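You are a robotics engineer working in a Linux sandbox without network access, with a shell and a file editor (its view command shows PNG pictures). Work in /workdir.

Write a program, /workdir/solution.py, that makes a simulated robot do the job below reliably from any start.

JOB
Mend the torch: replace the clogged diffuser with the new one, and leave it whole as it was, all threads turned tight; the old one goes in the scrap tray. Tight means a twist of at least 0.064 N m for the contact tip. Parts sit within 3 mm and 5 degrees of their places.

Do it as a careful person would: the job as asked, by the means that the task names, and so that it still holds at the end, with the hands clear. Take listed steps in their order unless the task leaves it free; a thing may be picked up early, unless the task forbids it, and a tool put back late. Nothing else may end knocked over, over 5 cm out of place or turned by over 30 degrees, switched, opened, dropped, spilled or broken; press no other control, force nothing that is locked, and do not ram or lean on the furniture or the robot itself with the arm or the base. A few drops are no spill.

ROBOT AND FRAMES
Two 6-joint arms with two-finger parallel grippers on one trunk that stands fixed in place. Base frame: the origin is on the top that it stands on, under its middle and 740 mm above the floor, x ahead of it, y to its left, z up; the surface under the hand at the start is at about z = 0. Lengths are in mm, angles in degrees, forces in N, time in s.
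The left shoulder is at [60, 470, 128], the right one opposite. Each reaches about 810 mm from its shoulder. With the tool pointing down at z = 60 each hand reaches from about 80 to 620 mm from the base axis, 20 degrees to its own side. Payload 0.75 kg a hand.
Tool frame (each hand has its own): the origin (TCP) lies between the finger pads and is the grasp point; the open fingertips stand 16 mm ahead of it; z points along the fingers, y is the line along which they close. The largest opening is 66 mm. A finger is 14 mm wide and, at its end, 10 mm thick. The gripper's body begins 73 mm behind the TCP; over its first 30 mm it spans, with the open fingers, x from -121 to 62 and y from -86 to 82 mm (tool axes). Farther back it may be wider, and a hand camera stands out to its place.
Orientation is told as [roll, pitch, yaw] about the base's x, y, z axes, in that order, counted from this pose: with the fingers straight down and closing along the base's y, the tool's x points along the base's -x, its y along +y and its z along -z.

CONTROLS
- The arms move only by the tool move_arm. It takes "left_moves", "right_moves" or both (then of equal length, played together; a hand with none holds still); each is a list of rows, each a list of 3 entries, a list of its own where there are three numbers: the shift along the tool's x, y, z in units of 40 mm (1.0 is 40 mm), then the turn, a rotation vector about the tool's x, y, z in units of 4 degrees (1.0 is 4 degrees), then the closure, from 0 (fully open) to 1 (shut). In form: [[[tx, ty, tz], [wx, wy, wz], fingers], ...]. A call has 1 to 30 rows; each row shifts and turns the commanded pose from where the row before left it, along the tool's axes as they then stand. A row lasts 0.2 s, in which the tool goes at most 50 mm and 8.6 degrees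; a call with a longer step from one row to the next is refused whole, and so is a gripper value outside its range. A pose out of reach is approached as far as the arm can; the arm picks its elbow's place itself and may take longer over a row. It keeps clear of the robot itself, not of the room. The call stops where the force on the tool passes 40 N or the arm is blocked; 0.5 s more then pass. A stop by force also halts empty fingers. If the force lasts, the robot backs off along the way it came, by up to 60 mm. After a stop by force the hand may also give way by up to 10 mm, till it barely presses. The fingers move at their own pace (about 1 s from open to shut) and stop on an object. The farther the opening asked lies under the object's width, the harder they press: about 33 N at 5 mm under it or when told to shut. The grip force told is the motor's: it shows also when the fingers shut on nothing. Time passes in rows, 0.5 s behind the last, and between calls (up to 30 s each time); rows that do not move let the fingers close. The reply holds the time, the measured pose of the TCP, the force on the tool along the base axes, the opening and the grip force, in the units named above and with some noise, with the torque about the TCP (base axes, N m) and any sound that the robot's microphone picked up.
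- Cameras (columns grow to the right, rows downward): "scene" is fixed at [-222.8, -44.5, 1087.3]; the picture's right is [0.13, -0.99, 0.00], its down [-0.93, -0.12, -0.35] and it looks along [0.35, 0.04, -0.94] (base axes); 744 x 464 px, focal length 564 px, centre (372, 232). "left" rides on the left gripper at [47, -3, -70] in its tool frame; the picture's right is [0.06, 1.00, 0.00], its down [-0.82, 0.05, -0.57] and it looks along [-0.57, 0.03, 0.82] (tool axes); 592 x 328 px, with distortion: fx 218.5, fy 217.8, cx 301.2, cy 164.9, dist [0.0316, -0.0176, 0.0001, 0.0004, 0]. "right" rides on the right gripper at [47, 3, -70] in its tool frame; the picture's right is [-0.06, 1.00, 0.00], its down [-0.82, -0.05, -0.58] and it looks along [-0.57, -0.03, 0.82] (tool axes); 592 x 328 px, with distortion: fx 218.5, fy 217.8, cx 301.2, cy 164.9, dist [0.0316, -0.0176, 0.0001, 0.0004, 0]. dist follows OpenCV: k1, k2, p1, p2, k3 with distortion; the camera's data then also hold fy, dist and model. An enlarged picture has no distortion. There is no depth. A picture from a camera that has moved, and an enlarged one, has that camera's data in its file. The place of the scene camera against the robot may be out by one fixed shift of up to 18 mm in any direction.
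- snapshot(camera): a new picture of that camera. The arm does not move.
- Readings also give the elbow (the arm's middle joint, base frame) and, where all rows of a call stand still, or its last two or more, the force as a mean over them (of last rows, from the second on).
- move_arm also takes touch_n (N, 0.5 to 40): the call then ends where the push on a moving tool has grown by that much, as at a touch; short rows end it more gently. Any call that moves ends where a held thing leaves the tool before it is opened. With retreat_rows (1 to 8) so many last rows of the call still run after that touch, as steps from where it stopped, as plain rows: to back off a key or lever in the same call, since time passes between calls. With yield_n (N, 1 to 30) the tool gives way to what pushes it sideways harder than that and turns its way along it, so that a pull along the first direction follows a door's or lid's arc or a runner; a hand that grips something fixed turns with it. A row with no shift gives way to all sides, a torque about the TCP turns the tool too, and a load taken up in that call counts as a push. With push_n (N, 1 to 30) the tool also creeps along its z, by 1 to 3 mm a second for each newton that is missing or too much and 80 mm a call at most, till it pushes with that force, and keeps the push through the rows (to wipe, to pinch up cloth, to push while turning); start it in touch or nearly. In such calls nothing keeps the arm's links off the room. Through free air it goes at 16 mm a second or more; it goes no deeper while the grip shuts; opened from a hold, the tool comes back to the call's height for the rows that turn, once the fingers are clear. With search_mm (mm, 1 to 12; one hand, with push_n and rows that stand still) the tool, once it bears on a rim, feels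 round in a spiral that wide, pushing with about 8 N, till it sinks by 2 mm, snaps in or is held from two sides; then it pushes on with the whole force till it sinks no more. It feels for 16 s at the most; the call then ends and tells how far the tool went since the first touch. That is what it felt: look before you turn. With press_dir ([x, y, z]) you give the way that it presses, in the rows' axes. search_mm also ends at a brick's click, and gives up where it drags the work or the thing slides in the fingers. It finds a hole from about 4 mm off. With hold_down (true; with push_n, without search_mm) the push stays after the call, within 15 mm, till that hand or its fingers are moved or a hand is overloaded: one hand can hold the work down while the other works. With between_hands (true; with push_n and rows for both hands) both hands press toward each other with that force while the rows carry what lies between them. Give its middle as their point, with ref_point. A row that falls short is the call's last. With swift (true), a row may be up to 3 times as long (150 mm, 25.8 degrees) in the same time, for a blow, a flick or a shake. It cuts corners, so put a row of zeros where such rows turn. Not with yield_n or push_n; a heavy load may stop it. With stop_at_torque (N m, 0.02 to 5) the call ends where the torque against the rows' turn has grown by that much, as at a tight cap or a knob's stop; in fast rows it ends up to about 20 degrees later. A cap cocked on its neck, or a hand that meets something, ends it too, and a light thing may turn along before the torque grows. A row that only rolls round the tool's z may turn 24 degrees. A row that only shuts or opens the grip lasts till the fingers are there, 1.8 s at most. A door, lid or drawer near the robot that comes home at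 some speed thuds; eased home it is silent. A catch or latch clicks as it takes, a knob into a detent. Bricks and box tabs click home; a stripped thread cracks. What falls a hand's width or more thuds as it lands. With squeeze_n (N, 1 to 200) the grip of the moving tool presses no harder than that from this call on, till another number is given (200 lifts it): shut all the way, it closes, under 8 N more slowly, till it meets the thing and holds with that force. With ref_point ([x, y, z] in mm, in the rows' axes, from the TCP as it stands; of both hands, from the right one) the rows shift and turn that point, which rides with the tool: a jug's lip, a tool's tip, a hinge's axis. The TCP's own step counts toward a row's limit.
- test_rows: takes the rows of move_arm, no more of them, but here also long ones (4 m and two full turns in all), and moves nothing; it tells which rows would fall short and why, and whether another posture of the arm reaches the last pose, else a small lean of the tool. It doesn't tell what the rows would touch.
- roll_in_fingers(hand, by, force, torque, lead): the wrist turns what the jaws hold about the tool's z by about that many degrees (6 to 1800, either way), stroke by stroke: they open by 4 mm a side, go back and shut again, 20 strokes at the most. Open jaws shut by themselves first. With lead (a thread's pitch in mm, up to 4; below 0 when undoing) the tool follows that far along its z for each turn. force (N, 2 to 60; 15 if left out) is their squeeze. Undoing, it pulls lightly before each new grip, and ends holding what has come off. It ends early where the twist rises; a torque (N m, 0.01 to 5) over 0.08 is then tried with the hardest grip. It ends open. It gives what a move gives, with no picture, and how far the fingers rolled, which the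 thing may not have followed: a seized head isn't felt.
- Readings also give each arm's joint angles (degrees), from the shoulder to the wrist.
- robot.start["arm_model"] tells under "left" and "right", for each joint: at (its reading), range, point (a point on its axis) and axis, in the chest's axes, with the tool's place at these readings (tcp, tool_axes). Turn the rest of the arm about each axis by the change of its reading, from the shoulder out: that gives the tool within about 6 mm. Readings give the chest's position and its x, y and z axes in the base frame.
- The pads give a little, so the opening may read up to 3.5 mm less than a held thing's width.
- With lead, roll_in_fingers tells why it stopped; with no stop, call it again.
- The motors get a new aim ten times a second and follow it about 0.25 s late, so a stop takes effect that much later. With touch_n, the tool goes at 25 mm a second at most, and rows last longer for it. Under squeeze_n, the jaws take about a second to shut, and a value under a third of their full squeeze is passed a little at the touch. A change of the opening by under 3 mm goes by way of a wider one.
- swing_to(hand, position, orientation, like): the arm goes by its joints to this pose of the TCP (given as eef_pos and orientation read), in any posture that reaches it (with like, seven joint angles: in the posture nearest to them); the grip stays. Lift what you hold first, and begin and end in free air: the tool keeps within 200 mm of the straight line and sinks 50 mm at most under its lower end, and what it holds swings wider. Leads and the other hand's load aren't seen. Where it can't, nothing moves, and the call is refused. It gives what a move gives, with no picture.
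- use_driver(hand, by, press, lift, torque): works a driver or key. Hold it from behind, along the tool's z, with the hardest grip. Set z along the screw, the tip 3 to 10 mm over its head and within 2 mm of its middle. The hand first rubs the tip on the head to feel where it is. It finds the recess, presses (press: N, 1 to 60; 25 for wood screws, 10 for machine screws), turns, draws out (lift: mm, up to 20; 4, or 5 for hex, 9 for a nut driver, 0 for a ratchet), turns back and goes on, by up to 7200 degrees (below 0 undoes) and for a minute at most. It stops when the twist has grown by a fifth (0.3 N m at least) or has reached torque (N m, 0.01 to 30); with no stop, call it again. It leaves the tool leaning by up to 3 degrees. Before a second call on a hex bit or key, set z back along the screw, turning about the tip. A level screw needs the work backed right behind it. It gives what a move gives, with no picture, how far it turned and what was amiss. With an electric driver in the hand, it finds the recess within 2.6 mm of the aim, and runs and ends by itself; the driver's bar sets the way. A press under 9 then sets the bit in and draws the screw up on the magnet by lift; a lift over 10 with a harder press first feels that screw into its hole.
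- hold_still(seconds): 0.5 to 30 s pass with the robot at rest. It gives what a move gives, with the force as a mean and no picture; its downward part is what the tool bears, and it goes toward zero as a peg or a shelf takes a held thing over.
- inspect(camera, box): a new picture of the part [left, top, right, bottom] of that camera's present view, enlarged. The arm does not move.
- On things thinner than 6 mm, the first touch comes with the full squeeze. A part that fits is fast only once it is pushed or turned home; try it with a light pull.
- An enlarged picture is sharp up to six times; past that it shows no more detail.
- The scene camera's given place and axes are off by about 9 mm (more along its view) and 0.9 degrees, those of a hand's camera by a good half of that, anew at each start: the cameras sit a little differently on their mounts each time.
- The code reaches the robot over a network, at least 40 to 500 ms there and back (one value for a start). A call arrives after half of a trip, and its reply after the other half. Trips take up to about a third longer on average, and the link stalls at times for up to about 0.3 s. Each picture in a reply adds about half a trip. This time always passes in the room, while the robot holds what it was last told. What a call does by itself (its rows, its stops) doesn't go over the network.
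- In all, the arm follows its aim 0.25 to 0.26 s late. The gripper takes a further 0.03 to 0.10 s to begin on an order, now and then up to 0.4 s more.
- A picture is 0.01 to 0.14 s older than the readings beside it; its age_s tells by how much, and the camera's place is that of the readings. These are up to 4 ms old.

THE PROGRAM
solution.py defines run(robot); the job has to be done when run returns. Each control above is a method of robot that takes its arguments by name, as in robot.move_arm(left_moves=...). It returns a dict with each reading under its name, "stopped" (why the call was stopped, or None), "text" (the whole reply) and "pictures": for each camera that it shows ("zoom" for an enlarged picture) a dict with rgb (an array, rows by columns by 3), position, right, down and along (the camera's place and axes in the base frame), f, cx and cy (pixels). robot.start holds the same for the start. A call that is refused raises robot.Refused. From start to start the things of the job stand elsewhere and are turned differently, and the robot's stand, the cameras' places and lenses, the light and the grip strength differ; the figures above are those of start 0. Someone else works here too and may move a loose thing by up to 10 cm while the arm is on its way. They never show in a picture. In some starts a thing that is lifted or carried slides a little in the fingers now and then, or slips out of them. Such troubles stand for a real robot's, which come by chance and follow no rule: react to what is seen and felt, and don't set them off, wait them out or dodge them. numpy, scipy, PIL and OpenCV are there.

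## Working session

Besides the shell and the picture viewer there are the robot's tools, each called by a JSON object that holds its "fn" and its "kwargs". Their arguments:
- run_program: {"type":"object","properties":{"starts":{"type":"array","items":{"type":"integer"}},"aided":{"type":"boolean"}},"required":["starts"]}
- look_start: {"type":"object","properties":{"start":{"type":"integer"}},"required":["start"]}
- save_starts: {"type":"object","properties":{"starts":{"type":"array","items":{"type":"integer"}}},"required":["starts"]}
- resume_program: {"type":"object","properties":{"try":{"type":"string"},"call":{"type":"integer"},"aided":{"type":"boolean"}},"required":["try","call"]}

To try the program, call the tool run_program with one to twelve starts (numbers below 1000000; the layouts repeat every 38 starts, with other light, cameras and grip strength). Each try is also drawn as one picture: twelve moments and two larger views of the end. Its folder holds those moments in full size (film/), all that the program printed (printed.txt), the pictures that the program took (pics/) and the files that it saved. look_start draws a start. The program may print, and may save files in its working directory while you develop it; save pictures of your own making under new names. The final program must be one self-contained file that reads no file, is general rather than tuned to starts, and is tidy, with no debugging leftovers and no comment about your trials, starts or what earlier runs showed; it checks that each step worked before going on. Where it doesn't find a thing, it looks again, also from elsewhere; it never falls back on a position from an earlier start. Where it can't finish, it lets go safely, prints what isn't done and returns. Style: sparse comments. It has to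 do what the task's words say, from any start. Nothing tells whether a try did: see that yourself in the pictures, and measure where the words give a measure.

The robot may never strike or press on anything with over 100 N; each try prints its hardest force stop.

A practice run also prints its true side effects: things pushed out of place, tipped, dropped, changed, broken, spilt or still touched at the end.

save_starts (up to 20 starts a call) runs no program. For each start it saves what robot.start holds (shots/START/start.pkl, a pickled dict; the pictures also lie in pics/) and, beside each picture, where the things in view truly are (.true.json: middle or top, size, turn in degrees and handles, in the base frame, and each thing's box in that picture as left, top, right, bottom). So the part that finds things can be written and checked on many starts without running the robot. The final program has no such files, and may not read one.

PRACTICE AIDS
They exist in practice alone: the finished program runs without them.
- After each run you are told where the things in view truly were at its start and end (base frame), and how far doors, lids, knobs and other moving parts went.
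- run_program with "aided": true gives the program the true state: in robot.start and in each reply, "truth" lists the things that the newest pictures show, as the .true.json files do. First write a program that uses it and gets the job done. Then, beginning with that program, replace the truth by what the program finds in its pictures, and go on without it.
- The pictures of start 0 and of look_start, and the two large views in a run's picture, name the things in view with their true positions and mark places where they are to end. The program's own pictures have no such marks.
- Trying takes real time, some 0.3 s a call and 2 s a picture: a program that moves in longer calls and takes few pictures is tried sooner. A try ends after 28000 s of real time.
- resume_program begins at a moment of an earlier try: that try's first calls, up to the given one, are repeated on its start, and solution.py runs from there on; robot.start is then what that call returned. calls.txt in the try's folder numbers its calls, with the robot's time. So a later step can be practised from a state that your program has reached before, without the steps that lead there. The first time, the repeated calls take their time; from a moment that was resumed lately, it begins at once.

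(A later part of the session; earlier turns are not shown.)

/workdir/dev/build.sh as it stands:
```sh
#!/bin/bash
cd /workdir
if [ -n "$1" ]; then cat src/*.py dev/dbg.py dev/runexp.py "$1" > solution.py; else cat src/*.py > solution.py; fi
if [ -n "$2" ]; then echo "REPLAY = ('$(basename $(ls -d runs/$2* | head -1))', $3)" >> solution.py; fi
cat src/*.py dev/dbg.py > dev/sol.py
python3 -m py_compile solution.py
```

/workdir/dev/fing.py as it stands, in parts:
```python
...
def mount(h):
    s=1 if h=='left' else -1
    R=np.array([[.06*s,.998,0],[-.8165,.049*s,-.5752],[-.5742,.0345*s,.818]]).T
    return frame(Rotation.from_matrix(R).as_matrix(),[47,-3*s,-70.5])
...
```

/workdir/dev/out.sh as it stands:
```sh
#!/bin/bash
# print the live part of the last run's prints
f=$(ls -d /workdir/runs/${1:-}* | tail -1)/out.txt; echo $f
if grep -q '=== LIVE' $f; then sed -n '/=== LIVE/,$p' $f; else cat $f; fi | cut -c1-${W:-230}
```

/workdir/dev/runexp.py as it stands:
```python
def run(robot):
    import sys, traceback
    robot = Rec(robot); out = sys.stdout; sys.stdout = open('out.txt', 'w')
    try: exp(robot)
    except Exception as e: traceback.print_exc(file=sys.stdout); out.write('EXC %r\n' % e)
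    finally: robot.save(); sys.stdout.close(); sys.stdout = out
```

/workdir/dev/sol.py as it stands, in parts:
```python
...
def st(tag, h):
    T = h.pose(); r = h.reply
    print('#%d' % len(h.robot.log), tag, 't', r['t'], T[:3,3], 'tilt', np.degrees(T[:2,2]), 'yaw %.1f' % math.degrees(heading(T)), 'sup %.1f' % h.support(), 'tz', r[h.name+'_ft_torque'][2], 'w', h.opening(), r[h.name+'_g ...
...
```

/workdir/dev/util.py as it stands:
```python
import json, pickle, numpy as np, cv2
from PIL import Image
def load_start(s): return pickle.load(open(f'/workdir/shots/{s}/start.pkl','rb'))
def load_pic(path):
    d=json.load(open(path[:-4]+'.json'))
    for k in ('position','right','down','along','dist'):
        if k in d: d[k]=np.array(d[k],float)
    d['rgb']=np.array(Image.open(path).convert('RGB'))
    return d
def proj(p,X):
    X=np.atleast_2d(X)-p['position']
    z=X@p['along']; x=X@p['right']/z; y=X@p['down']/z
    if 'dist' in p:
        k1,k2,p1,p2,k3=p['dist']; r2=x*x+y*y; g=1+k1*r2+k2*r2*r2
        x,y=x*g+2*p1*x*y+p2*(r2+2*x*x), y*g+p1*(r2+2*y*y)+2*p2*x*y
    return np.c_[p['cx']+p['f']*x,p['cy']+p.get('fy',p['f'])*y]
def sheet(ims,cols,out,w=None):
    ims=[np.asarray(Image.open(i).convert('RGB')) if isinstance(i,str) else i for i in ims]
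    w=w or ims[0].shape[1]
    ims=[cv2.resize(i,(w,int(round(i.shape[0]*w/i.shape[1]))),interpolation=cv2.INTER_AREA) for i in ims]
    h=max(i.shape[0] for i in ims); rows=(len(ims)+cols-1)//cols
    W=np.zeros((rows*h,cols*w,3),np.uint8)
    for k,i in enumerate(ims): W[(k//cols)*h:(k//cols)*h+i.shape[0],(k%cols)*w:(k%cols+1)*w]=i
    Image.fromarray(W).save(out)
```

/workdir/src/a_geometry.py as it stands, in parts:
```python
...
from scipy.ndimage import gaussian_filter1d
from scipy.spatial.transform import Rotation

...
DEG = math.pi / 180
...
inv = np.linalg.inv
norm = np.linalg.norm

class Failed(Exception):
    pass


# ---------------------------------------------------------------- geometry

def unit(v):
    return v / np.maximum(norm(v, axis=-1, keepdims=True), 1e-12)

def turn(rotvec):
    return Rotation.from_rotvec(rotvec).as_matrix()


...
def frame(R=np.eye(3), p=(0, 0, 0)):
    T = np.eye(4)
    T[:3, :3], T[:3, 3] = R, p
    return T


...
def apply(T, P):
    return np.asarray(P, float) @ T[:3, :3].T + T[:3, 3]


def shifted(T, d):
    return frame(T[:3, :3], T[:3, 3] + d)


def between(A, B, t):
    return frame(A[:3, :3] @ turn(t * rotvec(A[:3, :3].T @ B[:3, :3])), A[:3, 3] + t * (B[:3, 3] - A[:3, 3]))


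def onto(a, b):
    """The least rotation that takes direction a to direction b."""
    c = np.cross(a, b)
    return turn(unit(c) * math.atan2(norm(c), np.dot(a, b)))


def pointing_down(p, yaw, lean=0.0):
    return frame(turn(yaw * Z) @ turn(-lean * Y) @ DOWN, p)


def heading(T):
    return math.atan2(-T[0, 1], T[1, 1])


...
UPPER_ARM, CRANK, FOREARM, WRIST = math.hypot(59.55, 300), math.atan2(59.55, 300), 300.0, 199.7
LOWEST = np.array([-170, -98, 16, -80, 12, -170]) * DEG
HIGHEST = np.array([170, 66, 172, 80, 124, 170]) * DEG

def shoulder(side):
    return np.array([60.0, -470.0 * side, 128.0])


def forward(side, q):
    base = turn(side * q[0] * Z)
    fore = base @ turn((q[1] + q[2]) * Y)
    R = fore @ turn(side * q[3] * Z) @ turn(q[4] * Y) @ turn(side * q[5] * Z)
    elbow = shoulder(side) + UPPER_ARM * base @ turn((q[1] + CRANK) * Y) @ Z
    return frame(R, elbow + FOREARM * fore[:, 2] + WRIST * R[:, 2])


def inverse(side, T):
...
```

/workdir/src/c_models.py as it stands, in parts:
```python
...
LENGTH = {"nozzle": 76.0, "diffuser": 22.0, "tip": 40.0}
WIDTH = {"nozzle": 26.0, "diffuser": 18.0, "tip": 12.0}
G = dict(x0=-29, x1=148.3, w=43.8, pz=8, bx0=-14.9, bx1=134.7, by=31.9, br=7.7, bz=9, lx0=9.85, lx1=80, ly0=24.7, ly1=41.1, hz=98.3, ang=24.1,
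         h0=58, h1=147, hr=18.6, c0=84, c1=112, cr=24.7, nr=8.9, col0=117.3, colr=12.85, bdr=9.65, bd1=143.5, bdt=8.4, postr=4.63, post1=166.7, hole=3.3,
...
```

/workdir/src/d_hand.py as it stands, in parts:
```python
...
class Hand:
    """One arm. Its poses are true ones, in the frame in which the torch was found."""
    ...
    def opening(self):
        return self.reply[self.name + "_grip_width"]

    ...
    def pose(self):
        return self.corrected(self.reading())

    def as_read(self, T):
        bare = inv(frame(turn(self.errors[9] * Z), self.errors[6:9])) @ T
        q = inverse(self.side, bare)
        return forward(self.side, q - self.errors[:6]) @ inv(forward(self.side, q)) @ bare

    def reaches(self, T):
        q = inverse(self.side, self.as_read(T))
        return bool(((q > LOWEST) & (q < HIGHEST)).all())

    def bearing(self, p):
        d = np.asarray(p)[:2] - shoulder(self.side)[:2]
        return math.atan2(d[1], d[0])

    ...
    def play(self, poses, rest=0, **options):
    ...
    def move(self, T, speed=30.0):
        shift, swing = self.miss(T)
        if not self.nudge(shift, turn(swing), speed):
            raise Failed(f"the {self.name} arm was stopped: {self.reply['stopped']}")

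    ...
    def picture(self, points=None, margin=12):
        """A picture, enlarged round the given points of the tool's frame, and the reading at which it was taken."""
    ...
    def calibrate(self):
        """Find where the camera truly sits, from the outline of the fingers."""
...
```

```bash
cd /workdir && python3 - <<'E'
import re
p='src/a_geometry.py'; s=open(p).read()
s=s.replace('''def turn(rotvec):
    return Rotation.from_rotvec(rotvec).as_matrix()
''','''def turn(vector):
    return cv2.Rodrigues(np.array(vector, float))[0]
''')
s=s.replace('''def forward(side, q):
    base = turn(side * q[0] * Z)
    fore = base @ turn((q[1] + q[2]) * Y)
    R = fore @ turn(side * q[3] * Z) @ turn(q[4] * Y) @ turn(side * q[5] * Z)
    elbow = shoulder(side) + UPPER_ARM * base @ turn((q[1] + CRANK) * Y) @ Z
    return frame(R, elbow + FOREARM * fore[:, 2] + WRIST * R[:, 2])
''','''def elbow(side, q):
    out, up = UPPER_ARM * math.sin(q[1] + CRANK), UPPER_ARM * math.cos(q[1] + CRANK)
    return shoulder(side) + [out * math.cos(q[0]), out * side * math.sin(q[0]), up]


def forward(side, q):
    fore = turn(side * q[0] * Z) @ turn((q[1] + q[2]) * Y)
    R = fore @ turn(side * q[3] * Z) @ turn(q[4] * Y) @ turn(side * q[5] * Z)
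    return frame(R, elbow(side, q) + FOREARM * fore[:, 2] + WRIST * R[:, 2])
''')
s=s.replace('''LOWEST = np.array([-170, -98, 16, -80, 12, -170]) * DEG
HIGHEST = np.array([170, 66, 172, 80, 124, 170]) * DEG''','''LOWEST = np.array([-170, -98, 16, -80, 12, -172]) * DEG
HIGHEST = np.array([170, 68, 172, 80, 126, 172]) * DEG''')
s=s.replace("from scipy.spatial.transform","from scipy.sparse.csgraph import dijkstra\nfrom scipy.spatial.transform")
s=s.replace('''class Failed(Exception):
    pass
''','''class Failed(Exception):
    pass


class Dropped(Failed):
    pass
''')
open(p,'w').write(s)
E
cat > src/e_room.py <<'E'
# ---------------------------------------------------------------- keeping clear

def grid(xs, ys, zs, r):
    return [(x, y, z, r) for x in xs for y in ys for z in zs]


# Spheres (x, y, z, r) that fill the gripper's rails, motor, camera and wrist.
GRIPPER = np.array(grid((-20, 20), range(-76, 77, 19), (-83, -93), 10) + grid(range(-111, -30, 20), (-18, 18), (-83, -104, -125), 10)
                   + grid((35, 52), (-14, 14), (-75, -85), 10) + grid([0], [0], (-130, -165, -200), 42), float)
FINGER = np.array([(2, 5, 9, 7), (0, 8, -8, 11), (-3, 12, -28, 17), (-5, 16, -50, 24)], float)
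FARTHEST_OUT = 512.0


def capsule(a, b, r):
    a, d = np.array(a, float), np.subtract(b, a)
    return lambda P: norm(P - a - np.clip((P - a) @ d / (d @ d), 0, 1)[..., None] * d, axis=-1) - r


def slab(T, low, high):
    back = inv(T)

    def distance(P):
        P = apply(back, P)
        d = np.maximum(low - P, P - high)
        return norm(np.maximum(d, 0), axis=-1) + np.minimum(d.max(-1), 0)
    return distance


def box_solids(place, size):
    x, y, z = size
    return [slab(place, (-x / 2, -y / 2, 0), (x / 2, y / 2, z))]


def tray_solids(place):
    x, y, z = TRAY * [0.5, 0.5, 1]
    return [slab(place, (a, -y, 0), (a + 5, y, z)) for a in (-x, x - 5)] + [slab(place, (-x, a, 0), (x, a + 5, z)) for a in (-y, y - 5)]


def leaflet_solids(place):
    x, y, z = LEAFLET * [0.5, 0.5, 1]
    return [slab(place @ frame(turn(sign * math.atan2(y, z) * X), sign * y * Y), (-x - 5, -6, 0), (x + 5, 6, math.hypot(y, z) + 3))
            for sign in (1, -1)]


def torch_solids(place):
    knee, axis = apply(place, KNEE), place[:3, :3] @ HANDLE
    return [slab(place, (-29, -44, 0), (149, 44, 14)), capsule(knee, knee + 50 * axis, 12), capsule(knee + 62 * axis, knee + 150 * axis, 20),
            capsule(knee + 90 * axis, knee + 106 * axis, 30), capsule(*apply(place, [(90, 0, 0), (90, 0, 50)]), 28)]


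def part_solids(name, place):
    r = WIDTH[name] / 2
    return [capsule(*apply(place, [(0, 0, r / 2), (0, 0, LENGTH[name] - r / 2)]), r)]


def arm_solids(hand):
    T = hand.pose()
    joint, wrist = elbow(hand.side, hand.posture(T)), apply(T, -WRIST * Z)
    bars = [((0, 0, -WRIST), (0, 0, -90), 45), ((0, -62, -88), (0, 62, -88), 36), ((-95, 0, -102), (35, 0, -88), 42), ((0, 0, -60), (0, 0, 0), 50)]
    return [capsule(shoulder(hand.side), joint, 40), capsule(joint, wrist, 35)] + [capsule(*apply(T, [a, b]), r) for a, b, r in bars]


class Room:
    """The obstacles by name, and ways between them."""

    def __init__(self, hands):
        self.hands, self.random = hands, np.random.default_rng(1)
        self.solids = {"mast": [capsule((0, 0, 0), (0, 0, 50), 52), capsule((0, 0, 60), (-10, 0, 110), 36), capsule((0, 0, 90), (-169, 0, 577), 22)],
                       "bases": [capsule(shoulder(side) * [1, 1, 0], shoulder(side), 100) for side in (1, -1)]}

    def clearances(self, hand, poses, without=(), opening=None, load=None):
        """For each pose, the least gap in mm to the room, the table and the arm's own limits."""
        ends = FINGER + [0, (hand.opening() if opening is None else opening) / 2, 0, 0]
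        ends = np.vstack([ends, ends * [1, -1, 1, 1]])
        name, grip = load or (hand.held, hand.grip)
        if name:
            r = WIDTH[name] / 2
            ends = np.vstack([ends, np.c_[apply(grip, np.linspace(r / 2, LENGTH[name] - r / 2, 5)[:, None] * Z), np.full(5, r)]])
        spheres = np.vstack([GRIPPER, ends])
        radii, P, limits = np.r_[np.full(8, 30.0), spheres[:, 3]], [], []
        for T in poses:
            q = hand.posture(T)
            joint = elbow(hand.side, q)
            P.append(np.vstack([np.linspace(joint, apply(T, -WRIST * Z), 8), apply(T, spheres[:, :3])]))
            limits.append(min(10 * min((q - LOWEST).min(), (HIGHEST - q).min()) / DEG, 2 * (FARTHEST_OUT - abs(joint[1]))))
        P = np.array(P)
        gaps = np.minimum(P[..., 2], FARTHEST_OUT - np.abs(P[..., 1]))
        gaps[:, -len(ends):] += 25
        solids = [s for key, group in self.solids.items() if key not in without for s in group]
        if "other arm" not in without:
            solids += [s for other in self.hands if other is not hand for s in arm_solids(other)]
        for distance in solids:
            gaps = np.minimum(gaps, distance(P))
        return np.minimum((gaps - radii).min(1), limits)

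    def route(self, hand, goal, without=()):
        """Poses that lead to the goal by straight moves, or None."""
        start = hand.pose()
        own = self.clearances(hand, [start, goal], without)

        def passable(A, B, margin):
            n = math.ceil(gap(A, B) / 12) + 1
            poses = [between(A, B, t) for t in np.linspace(0, 1, n)]
            P = np.array([T[:3, 3] for T in poses])
            near = [c - 2 + 0.2 * norm(P - T[:3, 3], axis=1) for c, T in zip(own, (start, goal))]
            return (self.clearances(hand, poses, without) >= np.minimum(np.minimum(*near), margin)).all()

        for margin, count in ((30, 0), (30, 40), (18, 60), (9, 100)):
            vias = self.vias(hand, start, goal, count)
            nodes = [start, goal] + [T for T, c in zip(vias, self.clearances(hand, vias, without)) if c > min(margin, own.min() - 2)]
            cost, known = np.array([[gap(A, B) + 40 for B in nodes] for A in nodes]), set()
            for _ in range(120):
                lengths, before = dijkstra(cost, indices=0, return_predecessors=True)
                if not np.isfinite(lengths[1]):
                    break
                path = [1]
                while path[0]:
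                    path.insert(0, before[path[0]])
                for a, b in zip(path, path[1:]):
                    if (a, b) not in known and not passable(nodes[a], nodes[b], margin):
                        cost[a, b] = cost[b, a] = 0
                        break
                    known.add((a, b))
                else:
                    return [nodes[i] for i in path[1:]]
        return None

    def vias(self, hand, start, goal, count):
        poses = [shifted(T, up * Z) for T in (start, goal) for up in (40, 90, 150, 210, 260)]
        for _ in range(count):
            T = between(start, goal, self.random.choice([0, 1, self.random.random()]))
            p = T[:3, 3] + self.random.normal(0, 60, 3)
            p[2] = self.random.uniform(max(p[2], 80), max(p[2], 330))
            yaw = self.random.choice([heading(T), hand.bearing(p)]) + self.random.normal(0, 20 * DEG)
            poses.append(frame(T[:3, :3], p) if self.random.random() < 0.5 else pointing_down(p, yaw, self.random.uniform(0, 25) * DEG))
        return poses

    def go(self, hand, goal, without=()):
        path = self.route(hand, goal, without)
        if path is None:
            raise Failed(f"the {hand.name} arm finds no clear way")
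        for T in path:
            hand.move(T)


E
python3 - <<'E'
p='/workdir/src/a_geometry.py'; s=open(p).read()
s=s.replace('''def onto(a, b):''','''def gap(A, B):
    """How far a hand travels between two poses, with its turn counted at the gripper's rim."""
    angle = math.acos(min(max(((A[:3, :3] * B[:3, :3]).sum() - 1) / 2, -1), 1))
    return math.dist(A[:3, 3], B[:3, 3]) + 120 * angle


def onto(a, b):''')
open(p,'w').write(s)
p='/workdir/src/c_models.py'; s=open(p).read()
s=s.replace('''G = dict(''','''TRAY, BLOCK, LEAFLET = np.array([[130.0, 100, 30], [60, 40, 16], [420, 193, 265]])
KNEE, HANDLE = 98.3 * Z, turn(24.1 * DEG * Y) @ X
G = dict(''')
open(p,'w').write(s)
p='/workdir/src/d_hand.py'; s=open(p).read()
s=s.replace('''    def as_read(self, T):
        bare = inv(frame(turn(self.errors[9] * Z), self.errors[6:9])) @ T
        q = inverse(self.side, bare)
        return forward(self.side, q - self.errors[:6]) @ inv(forward(self.side, q)) @ bare

    def reaches(self, T):
        q = inverse(self.side, self.as_read(T))
        return bool(((q > LOWEST) & (q < HIGHEST)).all())
''','''    def as_read(self, T):
        bare = inv(frame(turn(self.errors[9] * Z), self.errors[6:9])) @ T
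        q = inverse(self.side, bare)
        return forward(self.side, q - self.errors[:6]) @ inv(forward(self.side, q)) @ bare

    def posture(self, T):
        back = turn(-self.errors[9] * Z)
        return inverse(self.side, frame(back @ T[:3, :3], back @ (T[:3, 3] - self.errors[6:9]))) - self.errors[:6]
''')
open(p,'w').write(s+"\n\n")
E
cat > dev/e6.py <<'E'
def exp(robot):
    import time
    hands = [Hand(robot, n) for n in ('left', 'right')]; room = Room(hands)
    room.solids['unknown'] = [slab(frame(), (-400, -330, 0), (600, 330, 262))]
    def go(h, T):
        t = time.time(); p = room.route(h, T); print(h.name, room.clearances(h, [h.pose(), T]), p and [x[:3,3] for x in p], '%.1fs' % (time.time() - t)); room.go(h, T); h.play([], 2); st('at', h); print(h.reply[h.name + '_elbow'])
    for h in hands: go(h, pointing_down([250, -290*h.side, 325], 45*h.side*DEG))
    for h in hands:
        s = h.side
        go(h, pointing_down([110, -225*s, 305], 80*s*DEG, -15*DEG)); print(h.calibrate(), h.mount[:3,3]); robot.items.append((h.name, h.picture(), h.mount))
        go(h, pointing_down([125, -110*s, 305], 85*s*DEG, -3*DEG)); print(h.calibrate(), h.mount[:3,3]); robot.items.append((h.name, h.picture(), h.mount))
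        go(h, pointing_down([250, -290*s, 325], 45*s*DEG))
    robot.items = []
    robot.snapshot(camera='scene')
E
dev/build.sh dev/e6.py && python3 - <<'E'
import sys,time; sys.path.insert(0,'/workdir/dev')
from util import *; from sol import *
class R: start=load_start(11)
hands=[Hand(R,n) for n in ('left','right')]; room=Room(hands)
room.solids['unknown'] = [slab(frame(), (-400, -330, 0), (600, 330, 262))]
for h in hands:
  s=h.side
  for T in [pointing_down([250, -290*s, 325], 45*s*DEG),pointing_down([110, -225*s, 305], 80*s*DEG, -15*DEG),pointing_down([125, -110*s, 305], 85*s*DEG, -3*DEG)]:
    t=time.time(); p=room.route(h,T); print(room.clearances(h,[h.pose(),T]),np.degrees(h.posture(T)),elbow(s,h.posture(T)), p and [x[:3,3] for x in p],time.time()-t)
E
```

```text
[-44.43  -4.43] [ 43.45 -15.71  87.89  -0.   107.81  -1.55] [ 42.66 486.43 432.92] [array([250., 290., 325.])] 0.030240297317504883
[-44.43  20.5 ] [ 78.73  -9.6   87.25  -0.37 117.35  -1.4 ] [ 61.69 461.5  433.73] [array([192.53, 277.11, 327.03]), array([110., 225., 305.])] 3.604844808578491
[-44.43  27.12] [ 79.91   5.51  68.32  -0.28 109.16  -5.18] [ 75.43 383.27 420.89] [array([280.87, 325.29, 339.83]), array([125., 110., 305.])] 0.3518507480621338
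[60.23 -4.43] [ 43.45 -15.71  87.89   0.   107.81  -1.55] [  42.66 -486.43  432.92] [array([ 250., -290.,  325.])] 0.03338932991027832
[60.23 20.5 ] [ 78.73  -9.6   87.25  -0.37 117.35  -1.4 ] [  61.69 -461.5   433.73] [array([ 110., -225.,  305.])] 0.04449772834777832
[60.23 27.12] [ 79.91   5.51  68.32  -0.28 109.16  -5.18] [  75.43 -383.27  420.89] [array([ 125., -110.,  305.])] 0.03977084159851074
```

```bash
cd /workdir && python3 - <<'E'
p='/workdir/src/e_room.py'; s=open(p).read()
s=s.replace("gaps = np.minimum(P[..., 2], FARTHEST_OUT - np.abs(P[..., 1]))","gaps = P[..., 2].copy()")
s=s.replace("FARTHEST_OUT = 512.0","ELBOW_OUT = 512.0").replace("FARTHEST_OUT","ELBOW_OUT")
open(p,'w').write(s)
E
dev/build.sh dev/e6.py
```

```text
(no output)
```

{"fn": "run_program", "kwargs": {"starts": [1,7,10,11,18,28,31,36], "aided": true}}

```text
start 1: the program ran to its end; ended at 45 s after 30 calls; force stops 0; side effects: none; picture: runs/022_start1/film.png
truly, at the start (base frame, mm): steel gas nozzle middle [145.0, -10.0, 163.0], turned -90.0 degrees; scrap tray top [165.0, -270.0, 4.0], turned -90.0 degrees; leaflet middle [378.0, -52.0, 133.0], turned -84.0 degrees; scrap tray middle [165.0, -270.0, 15.0], turned -90.0 degrees; tip block middle [165.0, -140.0, 8.0], turned -90.0 degrees
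truly, at the end (base frame, mm): new diffuser middle [224.0, 89.0, 11.0], turned -147.0 degrees; contact tip middle [145.0, -10.0, 179.0], turned -90.0 degrees; steel gas nozzle middle [145.0, -10.0, 163.0], turned -90.0 degrees; scrap tray top [165.0, -270.0, 4.0], turned -90.0 degrees; scrap tray middle [165.0, -270.0, 15.0], turned -90.0 degrees; leaflet middle [378.0, -52.0, 133.0], turned -84.0 degrees; tip block middle [165.0, -140.0, 8.0], turned -90.0 degrees

start 7: the program ran to its end; ended at 48 s after 29 calls; force stops 0; side effects: none; picture: runs/022_start7/film.png
truly, at the start (base frame, mm): new diffuser middle [156.0, 76.0, 11.0], turned 148.0 degrees; steel gas nozzle middle [105.0, -40.0, 163.0], turned 90.0 degrees; scrap tray top [85.0, 220.0, 4.0], turned 90.0 degrees; scrap tray middle [85.0, 220.0, 15.0], turned 90.0 degrees; tip block middle [85.0, 90.0, 8.0], turned 90.0 degrees
truly, at the end (base frame, mm): new diffuser middle [156.0, 76.0, 11.0], turned 148.0 degrees; contact tip middle [105.0, -40.0, 179.0], turned 90.0 degrees; steel gas nozzle middle [105.0, -40.0, 163.0], turned 90.0 degrees; scrap tray top [85.0, 220.0, 4.0], turned 90.0 degrees; scrap tray middle [85.0, 220.0, 15.0], turned 90.0 degrees; tip block middle [85.0, 90.0, 8.0], turned 90.0 degrees

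start 10: the program ran to its end; ended at 40 s after 30 calls; force stops 0; side effects: none; picture: runs/022_start10/film.png
truly, at the start (base frame, mm): new diffuser middle [206.0, 150.0, 11.0], turned -100.0 degrees; steel gas nozzle middle [55.0, 10.0, 163.0], turned 90.0 degrees; scrap tray top [35.0, 270.0, 4.0], turned 90.0 degrees
truly, at the end (base frame, mm): new diffuser middle [206.0, 150.0, 11.0], turned -100.0 degrees; contact tip middle [55.0, 10.0, 179.0], turned 90.0 degrees; steel gas nozzle middle [55.0, 10.0, 163.0], turned 90.0 degrees; scrap tray top [35.0, 270.0, 4.0], turned 90.0 degrees; scrap tray middle [35.0, 270.0, 15.0], turned 90.0 degrees; tip block middle [35.0, 140.0, 8.0], turned 90.0 degrees

start 11: the program ran to its end; ended at 47 s after 30 calls; force stops 0; side effects: none; picture: runs/022_start11/film.png
truly, at the start (base frame, mm): new diffuser middle [246.0, -34.0, 11.0], turned -146.0 degrees; contact tip middle [105.0, -40.0, 179.0], turned 90.0 degrees; steel gas nozzle middle [105.0, -40.0, 163.0], turned 90.0 degrees; scrap tray top [205.0, 162.0, 4.0], turned 75.0 degrees; tip block middle [85.0, 90.0, 8.0], turned 90.0 degrees
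truly, at the end (base frame, mm): new diffuser middle [246.0, -34.0, 11.0], turned -146.0 degrees; contact tip middle [105.0, -40.0, 179.0], turned 90.0 degrees; steel gas nozzle middle [105.0, -40.0, 163.0], turned 90.0 degrees; scrap tray top [205.0, 162.0, 4.0], turned 75.0 degrees; scrap tray middle [205.0, 162.0, 15.0], turned 75.0 degrees; tip block middle [85.0, 90.0, 8.0], turned 90.0 degrees

start 18: the program ran to its end; ended at 39 s after 30 calls; force stops 0; side effects: none; picture: runs/022_start18/film.png
truly, at the start (base frame, mm): new diffuser middle [201.0, -28.0, 11.0], turned -67.0 degrees; steel gas nozzle middle [55.0, -40.0, 163.0], turned 90.0 degrees; scrap tray top [148.0, 170.0, 4.0], turned -173.0 degrees
truly, at the end (base frame, mm): new diffuser middle [201.0, -28.0, 11.0], turned -67.0 degrees; contact tip middle [55.0, -40.0, 179.0], turned 90.0 degrees; steel gas nozzle middle [55.0, -40.0, 163.0], turned 90.0 degrees; scrap tray top [148.0, 170.0, 4.0], turned -173.0 degrees; scrap tray middle [148.0, 170.0, 15.0], turned -173.0 degrees; tip block middle [35.0, 90.0, 8.0], turned 90.0 degrees

start 28: the program ran to its end; ended at 48 s after 30 calls; force stops 0; side effects: none; picture: runs/022_start28/film.png
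truly, at the start (base frame, mm): new diffuser middle [-1.0, -102.0, 11.0], turned -47.0 degrees; steel gas nozzle middle [145.0, -10.0, 163.0], turned -90.0 degrees; scrap tray top [165.0, -270.0, 4.0], turned -90.0 degrees; scrap tray middle [165.0, -270.0, 15.0], turned -90.0 degrees; tip block middle [165.0, -140.0, 8.0], turned -90.0 degrees; leaflet middle [441.0, -70.0, 133.0], turned -107.0 degrees
truly, at the end (base frame, mm): new diffuser middle [-1.0, -102.0, 11.0], turned -47.0 degrees; contact tip middle [145.0, -10.0, 179.0], turned -90.0 degrees; steel gas nozzle middle [145.0, -10.0, 163.0], turned -90.0 degrees; scrap tray top [165.0, -270.0, 4.0], turned -90.0 degrees; scrap tray middle [165.0, -270.0, 15.0], turned -90.0 degrees; tip block middle [165.0, -140.0, 8.0], turned -90.0 degrees; leaflet middle [441.0, -70.0, 133.0], turned -107.0 degrees

start 31: the program ran to its end; ended at 49 s after 29 calls; force stops 0; side effects: none; picture: runs/022_start31/film.png
truly, at the start (base frame, mm): new diffuser middle [225.0, 66.0, 11.0], turned -94.0 degrees; steel gas nozzle middle [145.0, -10.0, 163.0], turned -90.0 degrees; scrap tray top [165.0, -270.0, 4.0], turned -90.0 degrees; leaflet middle [396.0, -137.0, 133.0], turned -105.0 degrees; tip block middle [165.0, -140.0, 8.0], turned -90.0 degrees; scrap tray middle [165.0, -270.0, 15.0], turned -90.0 degrees
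truly, at the end (base frame, mm): new diffuser middle [225.0, 66.0, 11.0], turned -94.0 degrees; contact tip middle [145.0, -10.0, 179.0], turned -90.0 degrees; steel gas nozzle middle [145.0, -10.0, 163.0], turned -90.0 degrees; scrap tray top [165.0, -270.0, 4.0], turned -90.0 degrees; leaflet middle [396.0, -137.0, 133.0], turned -105.0 degrees; scrap tray middle [165.0, -270.0, 15.0], turned -90.0 degrees; tip block middle [165.0, -140.0, 8.0], turned -90.0 degrees

start 36: the program ran to its end; ended at 51 s after 29 calls; force stops 0; side effects: none; picture: runs/022_start36/film.png
truly, at the start (base frame, mm): new diffuser middle [141.0, 12.0, 11.0], turned 99.0 degrees; steel gas nozzle middle [55.0, 10.0, 163.0], turned 90.0 degrees; scrap tray top [35.0, 270.0, 4.0], turned 90.0 degrees
truly, at the end (base frame, mm): new diffuser middle [141.0, 12.0, 11.0], turned 99.0 degrees; contact tip middle [55.0, 10.0, 179.0], turned 90.0 degrees; steel gas nozzle middle [55.0, 10.0, 163.0], turned 90.0 degrees; scrap tray middle [35.0, 270.0, 15.0], turned 90.0 degrees; tip block middle [35.0, 140.0, 8.0], turned 90.0 degrees
```

```bash
cd /workdir && W=170 dev/out.sh 022_start10 | head -40; grep -h -E "^(True|False)" runs/022*/out.txt | cut -c1-5 | sort | uniq -c; python3 - <<'E'
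import sys,glob; sys.path.insert(0,'/workdir/dev')
from util import *
ims=[]
for d in sorted(glob.glob('runs/022*'))[:6]:
    start,log=pickle.load(open(d+'/log.pkl','rb'))
    P=[list(e[3]['pictures'].values())[0]['rgb'] for e in log if e[0]=='snapshot']
    ims+=P[1:8:2]
sheet(ims,4,'pics/t.png',480)
E
```

```text
/workdir/runs/022_start10/out.txt
left [83.55 47.  ] [array([250., 290., 325.])] 0.0s
#2 at t 4.8 [250.9 291.2 325.9] tilt [0.56 0.14] yaw -44.7 sup 3.2 tz 0.03 w 65.8 0.0 
[41.4, 486.2, 432.3]
right [83.91 47.  ] [array([ 250., -290.,  325.])] 0.0s
#4 at t 9.3 [ 248.7 -291.1  323. ] tilt [-0.   -0.57] yaw 44.7 sup -1.6 tz 0.02 w 66.1 0.0 
[41.0, -486.8, 434.2]
left [47.56 27.82] [array([110., 225., 305.])] 0.0s
#6 at t 13.3 [108.  225.6 300.1] tilt [-2.44 15.41] yaw -80.0 sup -0.2 tz 0.0 w 65.8 0.1 
[61.5, 461.7, 435.1]
True [ 42.45  -2.29 -65.44]
left [22.79 27.12] [array([125., 110., 345.]), array([125., 110., 305.])] 0.0s
#11 at t 18.0 [125.5 104.9 302.6] tilt [-0.38  3.28] yaw -85.1 sup 0.1 tz -0.01 w 65.8 0.1 
[78.6, 375.9, 419.5]
True [ 42.39  -2.3  -65.58]
left [24.66 47.  ] [array([125.5, 104.9, 342.6]), array([250., 290., 325.])] 0.0s
#16 at t 24.1 [251.  288.9 327.8] tilt [ 0.28 -0.43] yaw -45.3 sup -1.2 tz 0.05 w 65.8 0.0 
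[47.5, 484.0, 433.2]
right [44.75 27.82] [array([ 248.7, -291.1,  363. ]), array([ 110., -225.,  305.])] 0.0s
#19 at t 29.2 [ 112.3 -225.   308.7] tilt [ -2.06 -14.11] yaw 79.4 sup 2.5 tz -0.01 w 66.1 0.1 
[61.6, -460.9, 434.7]
True [ 46.96   2.26 -63.61]
right [31.09 27.12] [array([ 125., -110.,  345.]), array([ 125., -110.,  305.])] 0.0s
#24 at t 33.9 [ 125.8 -106.4  302.4] tilt [-0.39 -3.58] yaw 85.4 sup 0.8 tz -0.05 w 66.1 0.0 
[76.2, -378.9, 419.8]
True [ 46.9    2.23 -63.62]
right [24.48 47.  ] [array([ 125.8, -106.4,  342.4]), array([ 250., -290.,  325.])] 0.1s
#29 at t 39.8 [ 252.  -290.3  328.8] tilt [0.28 0.42] yaw 45.0 sup -0.3 tz -0.05 w 66.1 0.2 
[42.1, -485.1, 432.6]
     32 True 
```

View /workdir/pics/t.png

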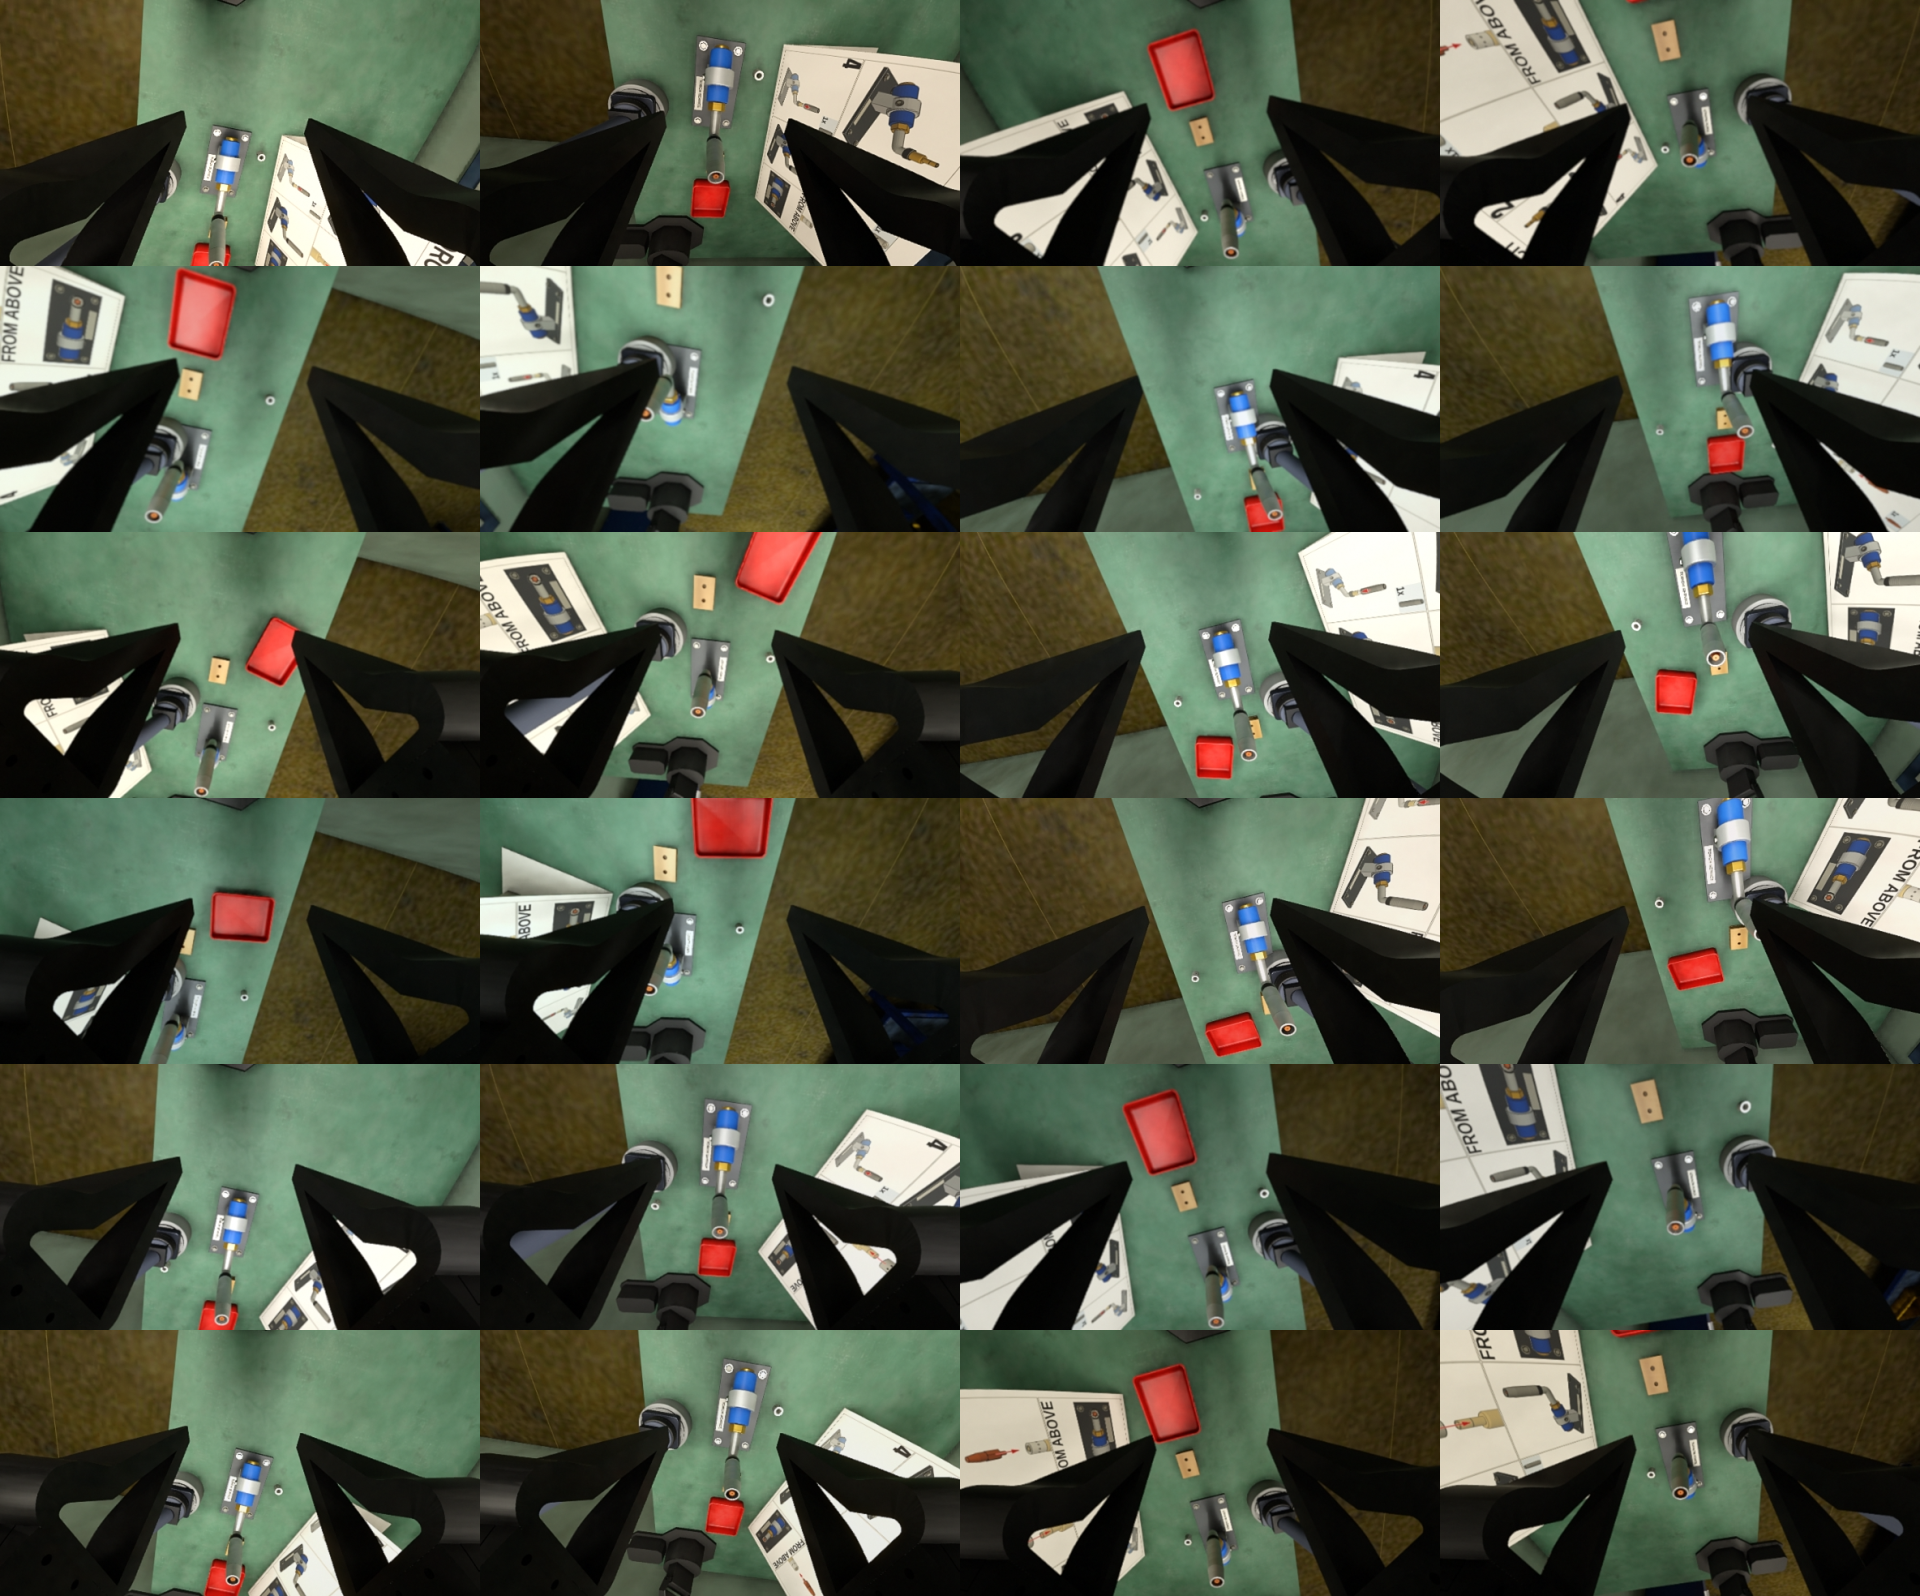

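```bash
cd /workdir && cat > dev/sv.py <<'E'
import sys,glob; sys.path.insert(0,'/workdir/dev')
from util import *; from sol import *
def survey_data(pat='022'):
    for d in sorted(glob.glob('/workdir/runs/'+pat+'*')):
        start,log=pickle.load(open(d+'/log.pkl','rb'))
        TR={}
        for r in [start]+[e[3] for e in log]:
            for t in r.get('truth',[]):
                if 'centre' in t: TR[t['name']]=t
        out=[]; last=start
        for e in log:
            if 'left_eef_pos' in e[3]: last=e[3]
            if e[0]=='snapshot' and e[1]['camera']!='scene': out.append((e[1]['camera'],last,e[3]))
        yield d[-7:],start,TR,out
class Still:
    def __init__(s,start): s.start=start
    def snapshot(s,camera): return s.pic
E
python3 - <<'E'
import sys; sys.path.insert(0,'/workdir/dev')
from sv import *
for name,start,TR,out in survey_data('02[12]'):
    for cam,last,r in out[:1]+out[-1:]:
        im=r['pictures'][cam]['rgb'].astype(float)+1; R,G,B=im.transpose(2,0,1)
        g=(G>1.2*R)&(G>1.1*B)&(G>50); w=(im.min(2)>130)&(im.min(2)>.7*im.max(2))&~(G>1.12*R); red=(R>1.8*G)&(R>80); bl=(B>1.3*G)&(B>2*R)&(B>90); wood=(R>1.12*G)&(G>1.25*B)&(R<1.5*G)&(R>130)
        print(name,cam[0],*[np.median(im[m],0).astype(int) if m.any() else '-' for m in (g,w,red,bl,wood)], np.percentile((G/R)[g],[5,95]))
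E
```

```text
_start1 l [109 138 106] [253 242 219] [207  45  31] [ 55 111 196] [199 166 105] [1.22 1.38]
_start1 r [65 91 68] [228 220 202] [201  72  64] [ 38  56 101] [207 166 113] [1.28 1.55]
start24 l [105 139 111] [254 247 231] [235  64  52] [ 53 102 189] [191 155  96] [1.26 1.45]
start24 r [55 84 64] [198 201 191] [199  54  46] [ 36  56 101] [192 166 118] [1.25 1.66]
start26 l [124 157 125] [254 241 222] [229  84  73] [ 60  81 138] [165 135  94] [1.22 1.35]
start26 r [125 160 132] [219 213 204] [158  31  25] [ 72 139 242] [209 172  99] [1.23 1.35]
_start5 l [121 163 132] [250 251 235] [220  84  74] [ 58  86 145] [228 196 144] [1.28 1.42]
_start5 r [116 151 122] [200 199 189] [193  33  23] [ 76 143 232] [219 177 111] [1.24 1.38]
_start1 l [100 127  97] [237 230 213] [195  44  30] [ 56 112 194] [197 170 118] [1.22 1.38]
_start1 r [ 80 108  83] [217 210 191] [143  55  37] [ 38  58 108] [189 154 110] [1.28 1.47]
start10 l [103 139 111] [233 236 221] [199  68  59] [ 55  82 139] [221 190 134] [1.28 1.45]
start10 r [ 99 136 110] [229 229 217] [203  50  41] [ 63 132 229] [204 170 108] [1.23 1.43]
start11 l [117 153 120] [254 250 229] [250  85  74] - [249 207 143] [1.25 1.46]
start11 r [116 154 125] [252 247 232] [242  59  48] [ 53  92 168] [222 183  89] [1.25 1.42]
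start18 l [100 139 114] [206 211 199] [212  90  84] [ 55  82 141] [226 201 144] [1.31 1.53]
start18 r [103 134 107] [245 238 223] [216  47  36] [ 58 125 219] [219 176 101] [1.24 1.39]
start28 l [118 155 126] [255 254 245] [232  51  41] [ 65 128 232] [157 130  84] [1.26 1.42]
start28 r [ 84 114  92] [211 209 198] [94 52 26] [ 41  63 116] [183 154 113] [1.29 1.51]
start31 l [113 148 115] [249 248 232] [210  51  38] [ 63 128 223] [146 119  74] [1.25 1.4 ]
start31 r [ 82 108  81] [220 211 189] [151  37  25] [ 41  60 108] [184 149 103] [1.26 1.45]
start36 l [110 135 103] [253 236 212] [235  90  77] [ 60  81 133] [241 189 130] [1.2  1.33]
start36 r [117 149 117] [256 252 232] [235  56  43] [ 71 143 244] [230 188 111] [1.22 1.33]
_start7 l [116 146 112] [256 255 230] [214  82  69] [ 60  84 138] [238 193 131] [1.22 1.4 ]
_start7 r [112 141 108] [240 225 204] [227  52  38] [ 52  92 167] [217 169  96] [1.21 1.36]
```

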